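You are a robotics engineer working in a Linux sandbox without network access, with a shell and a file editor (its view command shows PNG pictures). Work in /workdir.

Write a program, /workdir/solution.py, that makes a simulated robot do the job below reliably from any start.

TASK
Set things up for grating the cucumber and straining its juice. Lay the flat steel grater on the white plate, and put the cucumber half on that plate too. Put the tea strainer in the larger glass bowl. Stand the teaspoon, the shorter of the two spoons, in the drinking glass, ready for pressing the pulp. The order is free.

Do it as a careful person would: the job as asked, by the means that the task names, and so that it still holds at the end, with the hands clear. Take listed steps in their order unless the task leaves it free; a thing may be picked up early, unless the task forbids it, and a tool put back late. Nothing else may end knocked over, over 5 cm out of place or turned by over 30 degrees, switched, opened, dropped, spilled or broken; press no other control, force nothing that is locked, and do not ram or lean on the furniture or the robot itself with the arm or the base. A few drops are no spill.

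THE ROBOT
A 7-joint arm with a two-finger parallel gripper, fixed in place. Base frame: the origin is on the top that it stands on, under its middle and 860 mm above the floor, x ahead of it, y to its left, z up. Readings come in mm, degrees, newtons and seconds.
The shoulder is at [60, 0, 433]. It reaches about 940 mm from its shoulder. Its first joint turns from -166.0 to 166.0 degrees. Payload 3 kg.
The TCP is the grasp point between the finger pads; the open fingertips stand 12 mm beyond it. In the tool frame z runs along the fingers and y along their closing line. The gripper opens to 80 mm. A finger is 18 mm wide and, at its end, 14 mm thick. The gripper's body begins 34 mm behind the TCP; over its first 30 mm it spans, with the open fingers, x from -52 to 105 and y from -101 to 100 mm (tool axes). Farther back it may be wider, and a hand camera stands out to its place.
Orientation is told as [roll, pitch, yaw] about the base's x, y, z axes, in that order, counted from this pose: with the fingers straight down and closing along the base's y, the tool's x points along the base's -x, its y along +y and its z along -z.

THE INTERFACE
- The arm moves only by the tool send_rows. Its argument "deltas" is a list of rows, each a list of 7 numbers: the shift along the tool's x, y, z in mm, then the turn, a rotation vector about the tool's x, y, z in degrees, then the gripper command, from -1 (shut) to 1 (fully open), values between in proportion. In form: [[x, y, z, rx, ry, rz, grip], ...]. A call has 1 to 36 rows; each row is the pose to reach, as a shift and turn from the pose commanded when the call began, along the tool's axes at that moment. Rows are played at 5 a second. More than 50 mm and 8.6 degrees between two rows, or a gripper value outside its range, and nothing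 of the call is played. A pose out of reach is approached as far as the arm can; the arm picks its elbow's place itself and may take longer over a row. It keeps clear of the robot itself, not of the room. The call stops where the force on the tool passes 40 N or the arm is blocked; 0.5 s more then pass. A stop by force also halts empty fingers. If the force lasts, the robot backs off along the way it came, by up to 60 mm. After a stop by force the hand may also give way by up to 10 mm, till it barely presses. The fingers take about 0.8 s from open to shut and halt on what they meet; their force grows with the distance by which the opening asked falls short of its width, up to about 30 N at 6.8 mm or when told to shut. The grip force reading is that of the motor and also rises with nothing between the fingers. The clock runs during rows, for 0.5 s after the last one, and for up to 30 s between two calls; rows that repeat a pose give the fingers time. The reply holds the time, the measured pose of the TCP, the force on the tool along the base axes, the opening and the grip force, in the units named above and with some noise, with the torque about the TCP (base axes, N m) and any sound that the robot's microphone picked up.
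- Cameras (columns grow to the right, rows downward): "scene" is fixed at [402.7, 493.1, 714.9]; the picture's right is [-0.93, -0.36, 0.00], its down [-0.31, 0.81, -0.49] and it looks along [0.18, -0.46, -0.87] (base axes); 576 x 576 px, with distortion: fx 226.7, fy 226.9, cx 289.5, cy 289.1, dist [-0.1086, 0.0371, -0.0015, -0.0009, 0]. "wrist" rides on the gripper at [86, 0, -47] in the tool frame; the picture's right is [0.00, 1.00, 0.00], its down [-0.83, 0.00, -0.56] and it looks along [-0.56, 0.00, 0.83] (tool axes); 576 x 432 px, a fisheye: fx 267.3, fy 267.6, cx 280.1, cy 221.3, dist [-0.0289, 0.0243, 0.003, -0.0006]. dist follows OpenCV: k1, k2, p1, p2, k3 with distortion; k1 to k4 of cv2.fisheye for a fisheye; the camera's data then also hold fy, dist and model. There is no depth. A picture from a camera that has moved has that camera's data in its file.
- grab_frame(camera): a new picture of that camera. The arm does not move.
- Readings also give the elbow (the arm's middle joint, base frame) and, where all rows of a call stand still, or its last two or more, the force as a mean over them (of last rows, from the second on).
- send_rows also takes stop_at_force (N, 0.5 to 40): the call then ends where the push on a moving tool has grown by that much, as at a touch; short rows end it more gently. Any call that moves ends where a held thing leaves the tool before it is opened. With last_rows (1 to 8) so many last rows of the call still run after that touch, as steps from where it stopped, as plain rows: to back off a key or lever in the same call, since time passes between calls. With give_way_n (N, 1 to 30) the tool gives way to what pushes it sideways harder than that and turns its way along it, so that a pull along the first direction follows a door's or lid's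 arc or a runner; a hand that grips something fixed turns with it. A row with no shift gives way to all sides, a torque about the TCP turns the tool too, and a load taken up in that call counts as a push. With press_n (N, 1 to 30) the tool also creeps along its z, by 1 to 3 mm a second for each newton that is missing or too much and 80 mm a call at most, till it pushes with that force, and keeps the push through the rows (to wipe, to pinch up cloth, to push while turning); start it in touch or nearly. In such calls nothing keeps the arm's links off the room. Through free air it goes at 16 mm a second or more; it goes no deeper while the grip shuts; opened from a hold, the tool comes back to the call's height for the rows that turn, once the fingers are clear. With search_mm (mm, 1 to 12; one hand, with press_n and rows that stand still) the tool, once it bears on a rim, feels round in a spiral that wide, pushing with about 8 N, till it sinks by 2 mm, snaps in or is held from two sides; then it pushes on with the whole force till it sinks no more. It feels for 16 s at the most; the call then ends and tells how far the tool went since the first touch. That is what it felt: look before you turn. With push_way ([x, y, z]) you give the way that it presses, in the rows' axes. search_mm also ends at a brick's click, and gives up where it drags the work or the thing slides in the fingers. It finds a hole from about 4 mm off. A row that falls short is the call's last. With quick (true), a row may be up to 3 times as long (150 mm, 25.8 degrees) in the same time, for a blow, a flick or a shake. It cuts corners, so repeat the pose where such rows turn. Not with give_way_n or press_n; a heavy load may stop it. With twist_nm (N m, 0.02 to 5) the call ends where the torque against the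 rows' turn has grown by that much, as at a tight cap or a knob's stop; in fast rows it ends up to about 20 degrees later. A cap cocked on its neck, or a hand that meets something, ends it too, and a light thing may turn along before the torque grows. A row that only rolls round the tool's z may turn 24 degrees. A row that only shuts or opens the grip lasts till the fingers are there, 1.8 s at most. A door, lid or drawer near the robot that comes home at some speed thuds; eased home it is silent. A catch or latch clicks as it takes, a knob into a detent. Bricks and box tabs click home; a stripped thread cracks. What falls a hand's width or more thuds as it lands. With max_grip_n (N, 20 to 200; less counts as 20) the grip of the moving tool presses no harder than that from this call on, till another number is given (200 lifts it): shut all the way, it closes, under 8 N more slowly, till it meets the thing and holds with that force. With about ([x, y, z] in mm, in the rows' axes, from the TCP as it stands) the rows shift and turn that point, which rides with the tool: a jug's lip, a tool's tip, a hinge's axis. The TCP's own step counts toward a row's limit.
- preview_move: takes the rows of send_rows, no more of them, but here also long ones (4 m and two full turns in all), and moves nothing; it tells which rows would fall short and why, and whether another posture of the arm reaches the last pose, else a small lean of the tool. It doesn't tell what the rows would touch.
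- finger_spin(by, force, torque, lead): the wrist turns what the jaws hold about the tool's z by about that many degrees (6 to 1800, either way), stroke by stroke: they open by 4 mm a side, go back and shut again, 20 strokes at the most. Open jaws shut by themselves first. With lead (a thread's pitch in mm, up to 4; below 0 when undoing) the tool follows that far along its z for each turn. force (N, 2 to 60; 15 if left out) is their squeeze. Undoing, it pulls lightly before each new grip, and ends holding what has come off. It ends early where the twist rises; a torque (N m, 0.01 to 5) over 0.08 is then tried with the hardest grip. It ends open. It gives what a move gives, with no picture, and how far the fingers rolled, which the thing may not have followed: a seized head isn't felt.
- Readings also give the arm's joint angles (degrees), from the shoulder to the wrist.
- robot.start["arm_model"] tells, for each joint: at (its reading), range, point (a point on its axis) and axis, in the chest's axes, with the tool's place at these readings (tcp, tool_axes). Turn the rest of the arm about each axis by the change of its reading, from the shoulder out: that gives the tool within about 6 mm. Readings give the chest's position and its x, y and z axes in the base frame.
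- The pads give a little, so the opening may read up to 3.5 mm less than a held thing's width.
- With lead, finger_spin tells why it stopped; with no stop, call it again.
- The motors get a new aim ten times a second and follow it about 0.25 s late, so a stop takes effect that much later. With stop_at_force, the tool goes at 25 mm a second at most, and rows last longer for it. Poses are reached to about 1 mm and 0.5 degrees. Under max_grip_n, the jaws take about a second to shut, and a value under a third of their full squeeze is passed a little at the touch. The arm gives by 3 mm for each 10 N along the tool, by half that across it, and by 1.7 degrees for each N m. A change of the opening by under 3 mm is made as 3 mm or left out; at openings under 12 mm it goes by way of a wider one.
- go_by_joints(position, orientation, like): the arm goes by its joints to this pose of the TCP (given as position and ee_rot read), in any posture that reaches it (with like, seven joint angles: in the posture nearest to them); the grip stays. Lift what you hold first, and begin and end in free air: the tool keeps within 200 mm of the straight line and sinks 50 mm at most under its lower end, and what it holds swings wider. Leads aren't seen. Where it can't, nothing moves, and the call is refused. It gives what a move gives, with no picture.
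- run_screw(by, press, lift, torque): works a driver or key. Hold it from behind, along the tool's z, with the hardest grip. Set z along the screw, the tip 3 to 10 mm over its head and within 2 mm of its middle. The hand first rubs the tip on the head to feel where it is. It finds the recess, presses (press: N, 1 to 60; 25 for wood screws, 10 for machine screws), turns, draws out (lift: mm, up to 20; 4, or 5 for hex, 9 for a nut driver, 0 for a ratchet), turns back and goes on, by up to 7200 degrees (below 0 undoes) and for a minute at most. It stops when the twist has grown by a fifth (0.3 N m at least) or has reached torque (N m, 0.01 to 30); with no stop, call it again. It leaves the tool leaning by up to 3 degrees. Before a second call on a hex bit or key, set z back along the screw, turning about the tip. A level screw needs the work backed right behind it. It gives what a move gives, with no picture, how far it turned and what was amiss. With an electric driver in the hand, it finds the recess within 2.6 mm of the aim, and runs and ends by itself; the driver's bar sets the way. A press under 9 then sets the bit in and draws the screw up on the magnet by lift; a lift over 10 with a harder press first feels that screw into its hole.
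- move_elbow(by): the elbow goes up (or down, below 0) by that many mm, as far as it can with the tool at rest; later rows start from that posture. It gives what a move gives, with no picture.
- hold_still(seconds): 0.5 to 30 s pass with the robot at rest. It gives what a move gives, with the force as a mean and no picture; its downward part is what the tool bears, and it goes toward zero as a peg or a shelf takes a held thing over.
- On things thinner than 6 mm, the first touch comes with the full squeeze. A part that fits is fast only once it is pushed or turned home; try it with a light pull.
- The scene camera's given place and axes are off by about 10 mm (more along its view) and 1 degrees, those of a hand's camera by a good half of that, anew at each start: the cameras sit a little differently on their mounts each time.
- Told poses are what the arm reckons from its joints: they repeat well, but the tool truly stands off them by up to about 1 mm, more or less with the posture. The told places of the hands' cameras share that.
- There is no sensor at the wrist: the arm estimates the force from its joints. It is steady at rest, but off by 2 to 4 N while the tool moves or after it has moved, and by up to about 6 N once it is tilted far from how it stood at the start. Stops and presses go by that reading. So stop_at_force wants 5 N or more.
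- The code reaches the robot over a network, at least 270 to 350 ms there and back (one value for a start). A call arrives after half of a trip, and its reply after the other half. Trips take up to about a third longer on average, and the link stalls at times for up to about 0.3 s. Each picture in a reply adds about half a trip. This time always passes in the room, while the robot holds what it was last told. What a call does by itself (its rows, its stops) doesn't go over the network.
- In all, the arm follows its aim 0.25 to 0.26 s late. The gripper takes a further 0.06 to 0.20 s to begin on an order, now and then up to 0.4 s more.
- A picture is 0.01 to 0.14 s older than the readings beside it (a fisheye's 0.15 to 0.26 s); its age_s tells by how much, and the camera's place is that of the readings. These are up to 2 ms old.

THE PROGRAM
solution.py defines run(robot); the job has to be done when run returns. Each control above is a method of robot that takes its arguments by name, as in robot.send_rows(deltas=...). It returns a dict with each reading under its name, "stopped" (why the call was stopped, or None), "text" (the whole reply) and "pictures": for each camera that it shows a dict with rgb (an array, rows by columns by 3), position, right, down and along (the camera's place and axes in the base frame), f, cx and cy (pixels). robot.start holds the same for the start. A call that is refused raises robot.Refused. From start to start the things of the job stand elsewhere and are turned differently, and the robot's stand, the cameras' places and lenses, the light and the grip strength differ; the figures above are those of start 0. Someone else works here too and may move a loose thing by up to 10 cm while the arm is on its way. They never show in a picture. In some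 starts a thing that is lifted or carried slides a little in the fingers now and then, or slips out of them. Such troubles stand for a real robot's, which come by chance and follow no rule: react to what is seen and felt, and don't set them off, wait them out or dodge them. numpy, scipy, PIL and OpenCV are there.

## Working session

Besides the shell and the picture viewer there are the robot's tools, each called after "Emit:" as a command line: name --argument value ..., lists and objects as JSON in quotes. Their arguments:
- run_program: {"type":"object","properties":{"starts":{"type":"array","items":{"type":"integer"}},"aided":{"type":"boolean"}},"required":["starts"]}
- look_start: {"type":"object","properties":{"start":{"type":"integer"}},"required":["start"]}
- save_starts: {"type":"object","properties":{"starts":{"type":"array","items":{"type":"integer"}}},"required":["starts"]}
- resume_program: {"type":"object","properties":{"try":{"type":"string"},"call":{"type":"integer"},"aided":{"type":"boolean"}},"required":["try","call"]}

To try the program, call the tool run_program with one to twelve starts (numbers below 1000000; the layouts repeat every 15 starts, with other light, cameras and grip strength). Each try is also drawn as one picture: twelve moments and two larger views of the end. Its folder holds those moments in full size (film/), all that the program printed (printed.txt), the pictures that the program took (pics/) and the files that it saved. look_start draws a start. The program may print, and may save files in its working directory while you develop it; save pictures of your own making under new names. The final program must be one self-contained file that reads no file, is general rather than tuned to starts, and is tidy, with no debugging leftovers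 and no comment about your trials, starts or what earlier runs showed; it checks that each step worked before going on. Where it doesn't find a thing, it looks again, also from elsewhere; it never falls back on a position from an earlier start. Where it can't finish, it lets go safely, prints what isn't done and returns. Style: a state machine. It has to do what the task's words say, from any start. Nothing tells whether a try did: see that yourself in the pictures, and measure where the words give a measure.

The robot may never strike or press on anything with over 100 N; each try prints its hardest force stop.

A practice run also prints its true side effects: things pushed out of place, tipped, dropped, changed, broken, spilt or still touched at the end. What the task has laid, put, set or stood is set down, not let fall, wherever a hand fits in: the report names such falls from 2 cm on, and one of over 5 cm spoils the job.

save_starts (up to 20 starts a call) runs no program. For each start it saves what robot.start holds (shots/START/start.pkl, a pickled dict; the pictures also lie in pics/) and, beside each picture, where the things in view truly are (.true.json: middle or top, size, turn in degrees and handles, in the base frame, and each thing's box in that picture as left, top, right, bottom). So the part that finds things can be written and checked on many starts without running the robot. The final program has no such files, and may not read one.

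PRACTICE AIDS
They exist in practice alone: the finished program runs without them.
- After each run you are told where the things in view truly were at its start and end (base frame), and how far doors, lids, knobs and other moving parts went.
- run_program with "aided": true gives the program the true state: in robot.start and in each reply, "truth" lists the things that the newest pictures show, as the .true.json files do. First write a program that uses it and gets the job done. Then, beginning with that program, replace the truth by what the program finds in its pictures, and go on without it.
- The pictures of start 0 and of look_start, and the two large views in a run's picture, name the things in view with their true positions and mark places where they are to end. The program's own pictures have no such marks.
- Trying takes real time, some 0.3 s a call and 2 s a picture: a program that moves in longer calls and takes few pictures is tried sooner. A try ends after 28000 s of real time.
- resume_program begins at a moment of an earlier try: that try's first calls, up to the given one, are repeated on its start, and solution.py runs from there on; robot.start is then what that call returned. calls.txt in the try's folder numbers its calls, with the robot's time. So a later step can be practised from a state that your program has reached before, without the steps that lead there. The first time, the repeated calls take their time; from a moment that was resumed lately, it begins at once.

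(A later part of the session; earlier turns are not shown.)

```bash
cd /workdir; ls dev runs; wc -l dev/s*.py dev/dev_tail.py; cat runs/007_start0/log.txt | cut -c1-220 | head -200
```

```text
dev:
base.py
build.sh
collect.py
ctl.py
dev_tail.py
gt.npy
gt.py
kin.py
lay.py
lib0.py
mont.py
mt.pkl
mt2.pkl
ov.py
pad.py
pad2.py
ped.py
probe1.py
room.py
room2.py
s1_arm.py
s2_space.py
s3_sight.py
s4_things.py
s5_models.py
s6_plan.py
s7_run.py
shape.py
shape2.py
sol.py
t1.py
t2.py
t3.py
t4.py
t5.py
t6.py
t7.py
t8.py
t9.py
v1.py
v2.py
v3.py
v4.py

runs:
002_start1
003_start4
004_start12
005_start0
005_start1
005_start10
005_start11
005_start2
005_start3
005_start4
005_start5
005_start6
005_start7
005_start8
005_start9
006_start13
006_start14
007_start0
   203 dev/s1_arm.py
   234 dev/s2_space.py
   150 dev/s3_sight.py
   153 dev/s4_things.py
   187 dev/s5_models.py
    95 dev/s6_plan.py
   339 dev/s7_run.py
    12 dev/shape.py
    27 dev/shape2.py
  1362 dev/sol.py
    54 dev/dev_tail.py
  2816 total
== ORIENT  call 0 t 0 real 0
   table [[1.0, 0.0, 0.0, 510.0], [0.0, 1.0, 0.0, 280.0], [0.0, 0.0, 1.0, 0.0], [0.0, 0.0, 0.0, 1.0]] 1.3
== SURVEY  call 7 t 10 real 9
   (truth: lid moved [450.0, 562.0, 144.0] -> [880.0, 562.0, 93.0] tilt 0 tcp [859.1, 63.3, 233.6] )
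   (truth: lid moved [880.0, 562.0, 93.0] -> [685.0, 577.0, 86.0] tilt 0 tcp [859.1, 63.3, 233.6] )
   (truth: lid moved [685.0, 577.0, 86.0] -> [880.0, 562.0, 93.0] tilt 0 tcp [837.3, 280.4, 234.1] )
   (truth: lid moved [880.0, 562.0, 93.0] -> [685.0, 577.0, 86.0] tilt 0 tcp [837.3, 280.4, 234.1] )
   (truth: lid moved [685.0, 577.0, 86.0] -> [570.0, 567.0, 86.0] tilt 0 tcp [837.3, 280.4, 234.1] )
   (truth: lid moved [570.0, 567.0, 86.0] -> [450.0, 562.0, 144.0] tilt 0 tcp [837.3, 280.4, 234.1] )
   (truth: lid moved [450.0, 562.0, 144.0] -> [880.0, 562.0, 93.0] tilt 0 tcp [837.3, 280.4, 234.1] )
   (truth: lid moved [880.0, 562.0, 93.0] -> [685.0, 577.0, 86.0] tilt 0 tcp [670.1, 311.2, 233.9] )
   (truth: lid moved [685.0, 577.0, 86.0] -> [570.0, 567.0, 86.0] tilt 0 tcp [670.1, 311.2, 233.9] )
   (truth: lid moved [570.0, 567.0, 86.0] -> [450.0, 562.0, 144.0] tilt 0 tcp [670.1, 311.2, 233.9] )
   (truth: lid moved [450.0, 562.0, 144.0] -> [880.0, 562.0, 93.0] tilt 0 tcp [670.1, 311.2, 233.9] )
   (truth: lid moved [880.0, 562.0, 93.0] -> [450.0, 562.0, 144.0] tilt 0 tcp [670.1, 311.2, 233.9] )
   (truth: lid moved [450.0, 562.0, 144.0] -> [570.0, 567.0, 86.0] tilt 0 tcp [670.1, 311.2, 233.9] )
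   (truth: lid moved [570.0, 567.0, 86.0] -> [685.0, 577.0, 86.0] tilt 0 tcp [670.1, 311.2, 233.9] )
   (truth: lid moved [685.0, 577.0, 86.0] -> [450.0, 562.0, 144.0] tilt 0 tcp [461.0, 303.2, 233.8] )
   (truth: lid moved [450.0, 562.0, 144.0] -> [570.0, 567.0, 86.0] tilt 0 tcp [461.0, 303.2, 233.8] )
   (truth: lid moved [570.0, 567.0, 86.0] -> [685.0, 577.0, 86.0] tilt 0 tcp [461.0, 303.2, 233.8] )
   (truth: lid moved [685.0, 577.0, 86.0] -> [450.0, 562.0, 144.0] tilt 0 tcp [461.0, 303.2, 233.8] )
   (truth: lid moved [450.0, 562.0, 144.0] -> [570.0, 567.0, 86.0] tilt 0 tcp [220.5, 302.4, 234.1] )
   (truth: lid moved [570.0, 567.0, 86.0] -> [450.0, 562.0, 144.0] tilt 0 tcp [244.2, 448.8, 234.0] )
   (truth: lid moved [450.0, 562.0, 144.0] -> [570.0, 567.0, 86.0] tilt 0 tcp [244.2, 448.8, 234.0] )
   (truth: lid moved [570.0, 567.0, 86.0] -> [450.0, 562.0, 144.0] tilt 0 tcp [244.2, 448.8, 234.0] )
   (truth: lid moved [450.0, 562.0, 144.0] -> [570.0, 567.0, 86.0] tilt 0 tcp [244.2, 448.8, 234.0] )
   (truth: lid moved [570.0, 567.0, 86.0] -> [685.0, 577.0, 86.0] tilt 0 tcp [244.2, 448.8, 234.0] )
   (truth: oil dropper bottle moved [440.0, 606.0, 610.0] -> [500.0, 606.0, 610.0] tilt 0 tcp [244.2, 448.8, 234.0] )
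   (truth: lid moved [685.0, 577.0, 86.0] -> [450.0, 562.0, 144.0] tilt 0 tcp [461.1, 426.7, 233.9] )
   (truth: lid moved [450.0, 562.0, 144.0] -> [570.0, 567.0, 86.0] tilt 0 tcp [461.1, 426.7, 233.9] )
   (truth: lid moved [570.0, 567.0, 86.0] -> [685.0, 577.0, 86.0] tilt 0 tcp [461.1, 426.7, 233.9] )
   (truth: oil dropper bottle moved [500.0, 606.0, 610.0] -> [440.0, 606.0, 610.0] tilt 0 tcp [461.1, 426.7, 233.9] )
   (truth: oil dropper bottle moved [440.0, 606.0, 610.0] -> [500.0, 606.0, 610.0] tilt 0 tcp [461.1, 426.7, 233.9] )
   (truth: lid moved [685.0, 577.0, 86.0] -> [570.0, 567.0, 86.0] tilt 0 tcp [461.1, 426.7, 233.9] )
   (truth: lid moved [570.0, 567.0, 86.0] -> [450.0, 562.0, 144.0] tilt 0 tcp [461.1, 426.7, 233.9] )
   (truth: lid moved [450.0, 562.0, 144.0] -> [880.0, 562.0, 93.0] tilt 0 tcp [461.1, 426.7, 233.9] )
   (truth: lid moved [880.0, 562.0, 93.0] -> [685.0, 577.0, 86.0] tilt 0 tcp [670.1, 418.5, 233.6] )
   (truth: lid moved [685.0, 577.0, 86.0] -> [570.0, 567.0, 86.0] tilt 0 tcp [670.1, 418.5, 233.6] )
   (truth: lid moved [570.0, 567.0, 86.0] -> [450.0, 562.0, 144.0] tilt 0 tcp [670.1, 418.5, 233.6] )
   (truth: lid moved [450.0, 562.0, 144.0] -> [880.0, 562.0, 93.0] tilt 0 tcp [670.1, 418.5, 233.6] )
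   (truth: lid moved [880.0, 562.0, 93.0] -> [685.0, 577.0, 86.0] tilt 0 tcp [670.1, 418.5, 233.6] )
   (truth: lid moved [685.0, 577.0, 86.0] -> [570.0, 567.0, 86.0] tilt 0 tcp [670.1, 418.5, 233.6] )
   (truth: lid moved [570.0, 567.0, 86.0] -> [880.0, 562.0, 93.0] tilt 0 tcp [838.6, 388.4, 217.9] )
   (truth: lid moved [880.0, 562.0, 93.0] -> [685.0, 577.0, 86.0] tilt 0 tcp [838.6, 388.4, 217.9] )
   (truth: lid moved [685.0, 577.0, 86.0] -> [570.0, 567.0, 86.0] tilt 0 tcp [838.6, 388.4, 217.9] )
== CHOOSE  call 29 t 47 real 50
    grater ([732.0, 46.9], 'true [730.0, 50.0, 2.0] yaw -9.0 tilt 0 z[-1.0, 5.0] err 3.7')
    cucumber half ([563.8, -68.3], 'true [565.0, -62.0, 19.0] yaw -127.0 tilt 3 z[-3.0, 42.0] err 6.4')
    tea strainer ([420.0, 96.7], 'true [421.0, 100.0, 24.0] yaw -177.0 tilt 0 z[0.0, 47.0] err 3.5')
    teaspoon ([824.5, 21.2], 'true [823.0, 24.0, 7.0] yaw -89.0 tilt 0 z[0.0, 14.0] err 3.2')
    tablespoon ([887.5, 219.0], 'true [885.0, 222.0, 9.0] yaw 93.0 tilt 0 z[0.0, 18.0] err 3.9')
    plate ([458.8, 288.1], 'true [462.0, 289.0, 11.0] yaw -168.0 tilt 0 z[0.0, 22.0] err 3.3')
    large bowl ([200.6, 461.5], 'true [203.0, 461.0, 35.0] yaw -5.0 tilt 0 z[0.0, 69.0] err 2.5')
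    drinking glass ([780.5, 322.7], 'true [780.0, 324.0, 46.0] yaw -42.0 tilt 0 z[0.0, 92.0] err 1.4')
    small bowl ([249.2, 199.2], 'true [250.0, 202.0, 24.0] yaw 0.0 tilt 0 z[0.0, 49.0] err 2.9')
    dish ([990.0, 442.4], 'true [990.0, 442.0, 15.0] yaw 0.0 tilt 0 z[0.0, 30.0] err 0.4')
    bottle ([448.7, 560.8], 'true [450.0, 562.0, 74.0] yaw 8.0 tilt 0 z[0.0, 148.0] err 1.7')
== LOCATE grater call 29 t 47 real 50
   (truth: lid moved [570.0, 567.0, 86.0] -> [880.0, 562.0, 93.0] tilt 0 tcp [838.6, 388.4, 217.9] )
   (truth: lid moved [880.0, 562.0, 93.0] -> [685.0, 577.0, 86.0] tilt 0 tcp [838.6, 388.4, 217.9] )
   (truth: lid moved [685.0, 577.0, 86.0] -> [570.0, 567.0, 86.0] tilt 0 tcp [838.6, 388.4, 217.9] )
   (truth: lid moved [570.0, 567.0, 86.0] -> [450.0, 562.0, 144.0] tilt 0 tcp [838.4, 388.9, 218.0] )
   (truth: lid moved [450.0, 562.0, 144.0] -> [570.0, 567.0, 86.0] tilt 0 tcp [838.4, 388.9, 218.0] )
   (truth: lid moved [570.0, 567.0, 86.0] -> [685.0, 577.0, 86.0] tilt 0 tcp [838.4, 388.9, 218.0] )
   (truth: lid moved [685.0, 577.0, 86.0] -> [450.0, 562.0, 144.0] tilt 0 tcp [520.4, 288.4, 181.9] )
   (truth: lid moved [450.0, 562.0, 144.0] -> [570.0, 567.0, 86.0] tilt 0 tcp [520.4, 288.4, 181.9] )
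   (truth: lid moved [570.0, 567.0, 86.0] -> [685.0, 577.0, 86.0] tilt 0 tcp [520.4, 288.4, 181.9] )
   (truth: lid moved [685.0, 577.0, 86.0] -> [570.0, 567.0, 86.0] tilt 0 tcp [520.4, 288.4, 181.9] )
   (truth: lid moved [570.0, 567.0, 86.0] -> [450.0, 562.0, 144.0] tilt 0 tcp [520.4, 288.4, 181.9] )
   (truth: lid moved [450.0, 562.0, 144.0] -> [685.0, 577.0, 86.0] tilt 0 tcp [520.4, 288.4, 181.9] )
   (truth: lid moved [685.0, 577.0, 86.0] -> [570.0, 567.0, 86.0] tilt 0 tcp [558.9, 221.1, 144.8] )
   (truth: lid moved [570.0, 567.0, 86.0] -> [450.0, 562.0, 144.0] tilt 0 tcp [558.9, 221.1, 144.8] )
   (truth: lid moved [450.0, 562.0, 144.0] -> [685.0, 577.0, 86.0] tilt 0 tcp [558.9, 221.1, 144.8] )
   find plate [459.6, 289.1, 0.0] 0.0 score 0.88 true [462.0, 289.0, 11.0] yaw -168.0 tilt 0 z[0.0, 22.0] err 2.4 pic 15
   find grater [730.0, 49.8, 0.0] 81.7 score 0.66 true [730.0, 50.0, 2.0] yaw -9.0 tilt 0 z[-1.0, 5.0] err 0.2 pic 17
== APPROACH grater call 38 t 84 real 68
   plan 0.5 parking False [32.0, 0.0, 2.5] 66 0.0 a0 b0 cam- [5.9, 51.4, 1.0, 92.5, -1.4, 36.2, -74.0]
   track grater [729.8, 51.3, 0.0] 81.4 score 0.63 true [730.0, 50.0, 2.0] yaw -9.0 tilt 0 z[-1.0, 5.0] err 1.3 pic 18
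== GRASP grater call 40 t 88 real 70
   (truth: grater moved [730.0, 50.0, 2.0] -> [669.0, 75.0, 2.0] tilt 0 tcp [734.6, 83.1, 97.3] )
   !! send_rows call 43 stopped in row 9: the force on the tool changed by as much as was asked; the commanded pose now lies on the row's line, as far along as the tool got [733.9, 83.2, 16.3] w 80.0
   down off [-0.7, 0.3, 3.8] F [-1.8, 0.1, 2.5] w 80.0 gf 0.1 stopped in row 9: the force on the tool changed by as much as was asked; the commanded pose now lies on the row's line, as far along as the tool got
GRASP: the fingers did not get down to the grater
== RECOVER grater call 43 t 96 real 74
== CHOOSE grater call 44 t 98 real 75
== LOCATE grater call 44 t 98 real 75
   (truth: lid moved [685.0, 577.0, 86.0] -> [450.0, 562.0, 144.0] tilt 0 tcp [734.6, 83.0, 97.3] )
   (truth: lid moved [450.0, 562.0, 144.0] -> [570.0, 567.0, 86.0] tilt 0 tcp [734.6, 83.0, 97.3] )
   (truth: lid moved [570.0, 567.0, 86.0] -> [685.0, 577.0, 86.0] tilt 0 tcp [734.6, 83.0, 97.3] )
   (truth: lid moved [685.0, 577.0, 86.0] -> [450.0, 562.0, 144.0] tilt 0 tcp [490.1, 342.7, 182.5] )
   (truth: lid moved [450.0, 562.0, 144.0] -> [570.0, 567.0, 86.0] tilt 0 tcp [490.1, 342.7, 182.5] )
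   (truth: lid moved [570.0, 567.0, 86.0] -> [685.0, 577.0, 86.0] tilt 0 tcp [490.1, 342.7, 182.5] )
   (truth: lid moved [685.0, 577.0, 86.0] -> [570.0, 567.0, 86.0] tilt 0 tcp [490.1, 342.7, 182.5] )
   (truth: lid moved [570.0, 567.0, 86.0] -> [450.0, 562.0, 144.0] tilt 0 tcp [490.1, 342.7, 182.5] )
   (truth: lid moved [450.0, 562.0, 144.0] -> [685.0, 577.0, 86.0] tilt 0 tcp [490.1, 342.7, 182.5] )
   (truth: lid moved [685.0, 577.0, 86.0] -> [880.0, 562.0, 93.0] tilt 0 tcp [490.1, 342.7, 182.5] )
   (truth: lid moved [880.0, 562.0, 93.0] -> [570.0, 567.0, 86.0] tilt 0 tcp [562.1, 301.7, 160.3] )
   (truth: lid moved [570.0, 567.0, 86.0] -> [450.0, 562.0, 144.0] tilt 0 tcp [562.1, 301.7, 160.3] )
   (truth: lid moved [450.0, 562.0, 144.0] -> [685.0, 577.0, 86.0] tilt 0 tcp [562.1, 301.7, 160.3] )
   (truth: lid moved [685.0, 577.0, 86.0] -> [880.0, 562.0, 93.0] tilt 0 tcp [562.1, 301.7, 160.3] )
   find plate [459.1, 289.7, 0.0] 0.0 score 0.9 true [462.0, 289.0, 11.0] yaw -168.0 tilt 0 z[0.0, 22.0] err 3.0 pic 20
   find grater [668.0, 75.7, 0.0] 110.1 score 0.73 true [669.0, 75.0, 2.0] yaw 20.0 tilt 0 z[-1.0, 5.0] err 1.2 pic 22
   find grater [667.8, 74.9, 0.0] 109.9 score 0.76 true [669.0, 75.0, 2.0] yaw 20.0 tilt 0 z[-1.0, 5.0] err 1.2 pic 24
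== APPROACH grater call 57 t 121 real 94
   plan 0.4 parking False [32.0, 0.0, 2.5] 66 0.0 a0 b0 cam- [8.1, 42.2, 1.7, 111.4, -2.6, 26.4, -98.2]
   track grater [665.8, 75.3, 0.0] 108.2 score 0.61 true [669.0, 75.0, 2.0] yaw 20.0 tilt 0 z[-1.0, 5.0] err 3.2 pic 25
== GRASP grater call 59 t 126 real 98
   down off [-0.2, -0.2, -0.0] F [1.1, 1.6, 2.0] w 80.0 gf 0.1 None
   shut off [0.0, -0.2, 0.1] F [0.8, 0.6, 2.3] w 64.3 gf 29.3 None
   held w 64.3 pred [665.3, 75.2, 86.7] 108.2 tilt 0.0 true [666.0, 75.0, 87.0] yaw 19.0 tilt 0 z[84.0, 90.0] err 0.7 pic 26
== CARRY grater call 65 t 138 real 105
   (truth: lid moved [880.0, 562.0, 93.0] -> [450.0, 562.0, 144.0] tilt 0 tcp [655.3, 105.4, 97.3] )
   (truth: lid moved [450.0, 562.0, 144.0] -> [570.0, 567.0, 86.0] tilt 0 tcp [655.3, 105.4, 97.3] )
   (truth: lid moved [570.0, 567.0, 86.0] -> [685.0, 577.0, 86.0] tilt 0 tcp [655.3, 105.4, 97.3] )
   (truth: lid moved [685.0, 577.0, 86.0] -> [450.0, 562.0, 144.0] tilt 0 tcp [483.3, 298.8, 97.2] )
   (truth: lid moved [450.0, 562.0, 144.0] -> [570.0, 567.0, 86.0] tilt 0 tcp [483.3, 298.8, 97.2] )
   (truth: lid moved [570.0, 567.0, 86.0] -> [685.0, 577.0, 86.0] tilt 0 tcp [483.3, 298.8, 97.2] )
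   held w 64.3 pred [506.2, 275.7, 89.0] 134.6 tilt 4.3 true [508.0, 275.0, 90.0] yaw 46.0 tilt 4 z[78.0, 102.0] err 1.8 pic 27
   track plate [459.1, 289.7, 0.0] 0.0 score 0.57 true [462.0, 289.0, 11.0] yaw -168.0 tilt 0 z[0.0, 22.0] err 3.0 pic 27
== PLACE grater call 67 t 140 real 107
   (truth: lid moved [685.0, 577.0, 86.0] -> [450.0, 562.0, 144.0] tilt 0 tcp [483.3, 298.8, 97.2] )
   (truth: lid moved [450.0, 562.0, 144.0] -> [570.0, 567.0, 86.0] tilt 0 tcp [483.3, 298.8, 97.2] )
   (truth: lid moved [570.0, 567.0, 86.0] -> [685.0, 577.0, 86.0] tilt 0 tcp [483.3, 298.8, 97.2] )
   (truth: lid moved [685.0, 577.0, 86.0] -> [570.0, 567.0, 86.0] tilt 0 tcp [484.2, 298.4, 97.5] )
   (truth: lid moved [570.0, 567.0, 86.0] -> [450.0, 562.0, 144.0] tilt 0 tcp [484.2, 298.4, 97.5] )
   (truth: lid moved [450.0, 562.0, 144.0] -> [685.0, 577.0, 86.0] tilt 0 tcp [484.2, 298.4, 97.5] )
   down off [-0.2, -0.4, 0.1] F [-0.9, 2.4, 1.5] w 64.3 gf 30.2 None
   (truth: lid moved [685.0, 577.0, 86.0] -> [570.0, 567.0, 86.0] tilt 0 tcp [483.9, 298.2, 27.8] )
   (truth: lid moved [570.0, 567.0, 86.0] -> [450.0, 562.0, 144.0] tilt 0 tcp [483.9, 298.2, 27.8] )
   (truth: lid moved [450.0, 562.0, 144.0] -> [685.0, 577.0, 86.0] tilt 0 tcp [483.9, 298.2, 27.8] )
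   held w 64.3 pred [507.0, 275.3, 19.6] 135.1 tilt 4.3 true [508.0, 275.0, 20.0] yaw 46.0 tilt 4 z[8.0, 32.0] err 0.9 pic 28
   (truth: lid moved [685.0, 577.0, 86.0] -> [570.0, 567.0, 86.0] tilt 0 tcp [483.9, 298.2, 27.8] )
   (truth: lid moved [570.0, 567.0, 86.0] -> [450.0, 562.0, 144.0] tilt 0 tcp [483.9, 298.2, 27.8] )
   (truth: lid moved [450.0, 562.0, 144.0] -> [685.0, 577.0, 86.0] tilt 0 tcp [483.9, 298.2, 27.8] )
   (truth: lid moved [685.0, 577.0, 86.0] -> [450.0, 562.0, 144.0] tilt 0 tcp [484.0, 298.2, 28.0] )
   (truth: lid moved [450.0, 562.0, 144.0] -> [570.0, 567.0, 86.0] tilt 0 tcp [484.0, 298.2, 28.0] )
   (truth: lid moved [570.0, 567.0, 86.0] -> [685.0, 577.0, 86.0] tilt 0 tcp [484.0, 298.2, 28.0] )
== CHECK grater call 72 t 152 real 114
   (truth: lid moved [685.0, 577.0, 86.0] -> [450.0, 562.0, 144.0] tilt 0 tcp [482.5, 300.3, 112.6] )
   (truth: lid moved [450.0, 562.0, 144.0] -> [570.0, 567.0, 86.0] tilt 0 tcp [482.5, 300.3, 112.6] )
   (truth: lid moved [570.0, 567.0, 86.0] -> [685.0, 577.0, 86.0] tilt 0 tcp [482.5, 300.3, 112.6] )
   (truth: lid moved [685.0, 577.0, 86.0] -> [450.0, 562.0, 144.0] tilt 0 tcp [482.5, 300.2, 112.4] )
   (truth: lid moved [450.0, 562.0, 144.0] -> [570.0, 567.0, 86.0] tilt 0 tcp [482.5, 300.2, 112.4] )
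   (truth: lid moved [570.0, 567.0, 86.0] -> [685.0, 577.0, 86.0] tilt 0 tcp [482.5, 300.2, 112.4] )
   (truth: lid moved [685.0, 577.0, 86.0] -> [450.0, 562.0, 144.0] tilt 0 tcp [471.1, 333.5, 173.4] )
   (truth: lid moved [450.0, 562.0, 144.0] -> [570.0, 567.0, 86.0] tilt 0 tcp [471.1, 333.5, 173.4] )
   (truth: lid moved [570.0, 567.0, 86.0] -> [685.0, 577.0, 86.0] tilt 0 tcp [471.1, 333.5, 173.4] )
   (truth: lid moved [685.0, 577.0, 86.0] -> [570.0, 567.0, 86.0] tilt 0 tcp [471.1, 333.5, 173.4] )
   (truth: lid moved [570.0, 567.0, 86.0] -> [450.0, 562.0, 144.0] tilt 0 tcp [471.1, 333.5, 173.4] )
   (truth: lid moved [450.0, 562.0, 144.0] -> [685.0, 577.0, 86.0] tilt 0 tcp [471.1, 333.5, 173.4] )
   (truth: lid moved [685.0, 577.0, 86.0] -> [570.0, 567.0, 86.0] tilt 0 tcp [578.8, 271.1, 166.4] )
   (truth: lid moved [570.0, 567.0, 86.0] -> [450.0, 562.0, 144.0] tilt 0 tcp [578.8, 271.1, 166.4] )
   (truth: lid moved [450.0, 562.0, 144.0] -> [685.0, 577.0, 86.0] tilt 0 tcp [578.8, 271.1, 166.4] )
   check [507.1, 275.2, 17.6] true [508.0, 275.0, 18.0] yaw 46.0 tilt 5 z[5.0, 32.0] err 0.9 target [459.1, 289.7, 0.0] pic 30
== CHOOSE grater call 77 t 159 real 120
== LOCATE cucumber half call 77 t 159 real 120
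   (truth: lid moved [685.0, 577.0, 86.0] -> [570.0, 567.0, 86.0] tilt 0 tcp [578.8, 271.1, 166.4] )
   (truth: lid moved [570.0, 567.0, 86.0] -> [450.0, 562.0, 144.0] tilt 0 tcp [578.8, 271.1, 166.4] )
   (truth: lid moved [450.0, 562.0, 144.0] -> [685.0, 577.0, 86.0] tilt 0 tcp [578.8, 271.1, 166.4] )
   (truth: lid moved [685.0, 577.0, 86.0] -> [450.0, 562.0, 144.0] tilt 0 tcp [578.5, 271.5, 166.6] )
   (truth: lid moved [450.0, 562.0, 144.0] -> [570.0, 567.0, 86.0] tilt 0 tcp [578.5, 271.5, 166.6] )
   (truth: lid moved [570.0, 567.0, 86.0] -> [685.0, 577.0, 86.0] tilt 0 tcp [578.5, 271.5, 166.6] )
   (truth: lid moved [685.0, 577.0, 86.0] -> [450.0, 562.0, 144.0] tilt 0 tcp [459.3, 351.4, 182.0] )
   (truth: lid moved [450.0, 562.0, 144.0] -> [570.0, 567.0, 86.0] tilt 0 tcp [459.3, 351.4, 182.0] )
   (truth: lid moved [570.0, 567.0, 86.0] -> [685.0, 577.0, 86.0] tilt 0 tcp [459.3, 351.4, 182.0] )
   (truth: lid moved [685.0, 577.0, 86.0] -> [450.0, 562.0, 144.0] tilt 0 tcp [459.3, 351.4, 182.0] )
   (truth: lid moved [450.0, 562.0, 144.0] -> [570.0, 567.0, 86.0] tilt 0 tcp [459.3, 351.4, 182.0] )
   (truth: lid moved [570.0, 567.0, 86.0] -> [685.0, 577.0, 86.0] tilt 0 tcp [459.3, 351.4, 182.0] )
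   (truth: lid moved [685.0, 577.0, 86.0] -> [880.0, 562.0, 93.0] tilt 0 tcp [459.3, 351.4, 182.0] )
   (truth: lid moved [880.0, 562.0, 93.0] -> [450.0, 562.0, 144.0] tilt 0 tcp [513.7, 343.3, 175.9] )
   (truth: lid moved [450.0, 562.0, 144.0] -> [570.0, 567.0, 86.0] tilt 0 tcp [513.7, 343.3, 175.9] )
   (truth: lid moved [570.0, 567.0, 86.0] -> [685.0, 577.0, 86.0] tilt 0 tcp [513.7, 343.3, 175.9] )
   (truth: lid moved [685.0, 577.0, 86.0] -> [880.0, 562.0, 93.0] tilt 0 tcp [513.7, 343.3, 175.9] )
   find plate [458.4, 289.2, 0.0] 0.0 score 0.89 true [462.0, 289.0, 11.0] yaw -168.0 tilt 0 z[0.0, 22.0] err 3.6 pic 32
   find cucumber half [568.6, -57.9, 0.0] -134.6 score 0.98 true [565.0, -62.0, 19.0] yaw -127.0 tilt 3 z[-3.0, 42.0] err 5.4 pic 34
== APPROACH cucumber half call 86 t 175 real 130
   plan 0.8 parking False [3.0, 0.0, 21.0] 40 0.0 a-0 b0 cam+ [-8.5, 31.6, 1.4, 132.2, -2.6, 16.2, -50.3]
   track cucumber half [570.4, -62.0, 0.0] -124.7 score 0.96 true [565.0, -62.0, 19.0] yaw -127.0 tilt 3 z[-3.0, 42.0] err 5.4 pic 35
== GRASP cucumber half call 89 t 180 real 133
   down off [0.0, -0.1, -0.1] F [-0.4, 1.0, -0.5] w 64.0 gf 0.2 None
   (truth: cucumber half moved [565.0, -62.0, 19.0] -> [569.0, -64.0, 19.0] tilt 3 tcp [568.7, -64.6, 20.9] )
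   shut off [-0.2, -0.2, -0.3] F [-0.7, 1.1, -0.3] w 36.8 gf 30.1 None
   held w 36.8 pred [570.3, -62.4, 103.9] -124.7 tilt 0.0 true [569.0, -64.0, 105.0] yaw -125.0 tilt 3 z[82.0, 127.0] err 2.0 pic 36
== CARRY cucumber half call 95 t 192 real 141
   (truth: lid moved [880.0, 562.0, 93.0] -> [450.0, 562.0, 144.0] tilt 0 tcp [568.4, -65.1, 105.6] )
   (truth: lid moved [450.0, 562.0, 144.0] -> [570.0, 567.0, 86.0] tilt 0 tcp [568.4, -65.1, 105.6] )
   (truth: lid moved [570.0, 567.0, 86.0] -> [685.0, 577.0, 86.0] tilt 0 tcp [568.4, -65.1, 105.6] )
   (truth: lid moved [685.0, 577.0, 86.0] -> [450.0, 562.0, 144.0] tilt 0 tcp [431.0, 239.1, 99.4] )
   (truth: lid moved [450.0, 562.0, 144.0] -> [570.0, 567.0, 86.0] tilt 0 tcp [431.0, 239.1, 99.4] )
   (truth: lid moved [570.0, 567.0, 86.0] -> [685.0, 577.0, 86.0] tilt 0 tcp [431.0, 239.1, 99.4] )
   held w 36.8 pred [431.0, 242.4, 97.7] -90.2 tilt 0.1 true [431.0, 240.0, 98.0] yaw -91.0 tilt 3 z[75.0, 121.0] err 2.4 pic 37
   track plate [459.7, 288.1, 0.0] 0.0 score 0.68 true [462.0, 289.0, 11.0] yaw -168.0 tilt 0 z[0.0, 22.0] err 2.4 pic 37
== PLACE cucumber half call 97 t 195 real 144
   (truth: lid moved [685.0, 577.0, 86.0] -> [450.0, 562.0, 144.0] tilt 0 tcp [431.0, 239.1, 99.4] )
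   (truth: lid moved [450.0, 562.0, 144.0] -> [570.0, 567.0, 86.0] tilt 0 tcp [431.0, 239.1, 99.4] )
   (truth: lid moved [570.0, 567.0, 86.0] -> [685.0, 577.0, 86.0] tilt 0 tcp [431.0, 239.1, 99.4] )
   (truth: lid moved [685.0, 577.0, 86.0] -> [450.0, 562.0, 144.0] tilt 0 tcp [432.5, 237.6, 98.9] )
   (truth: lid moved [450.0, 562.0, 144.0] -> [570.0, 567.0, 86.0] tilt 0 tcp [432.5, 237.6, 98.9] )
   (truth: lid moved [570.0, 567.0, 86.0] -> [685.0, 577.0, 86.0] tilt 0 tcp [432.5, 237.6, 98.9] )
   down off [0.2, -0.1, 0.2] F [-0.6, 1.8, 0.3] w 36.8 gf 29.5 None
```

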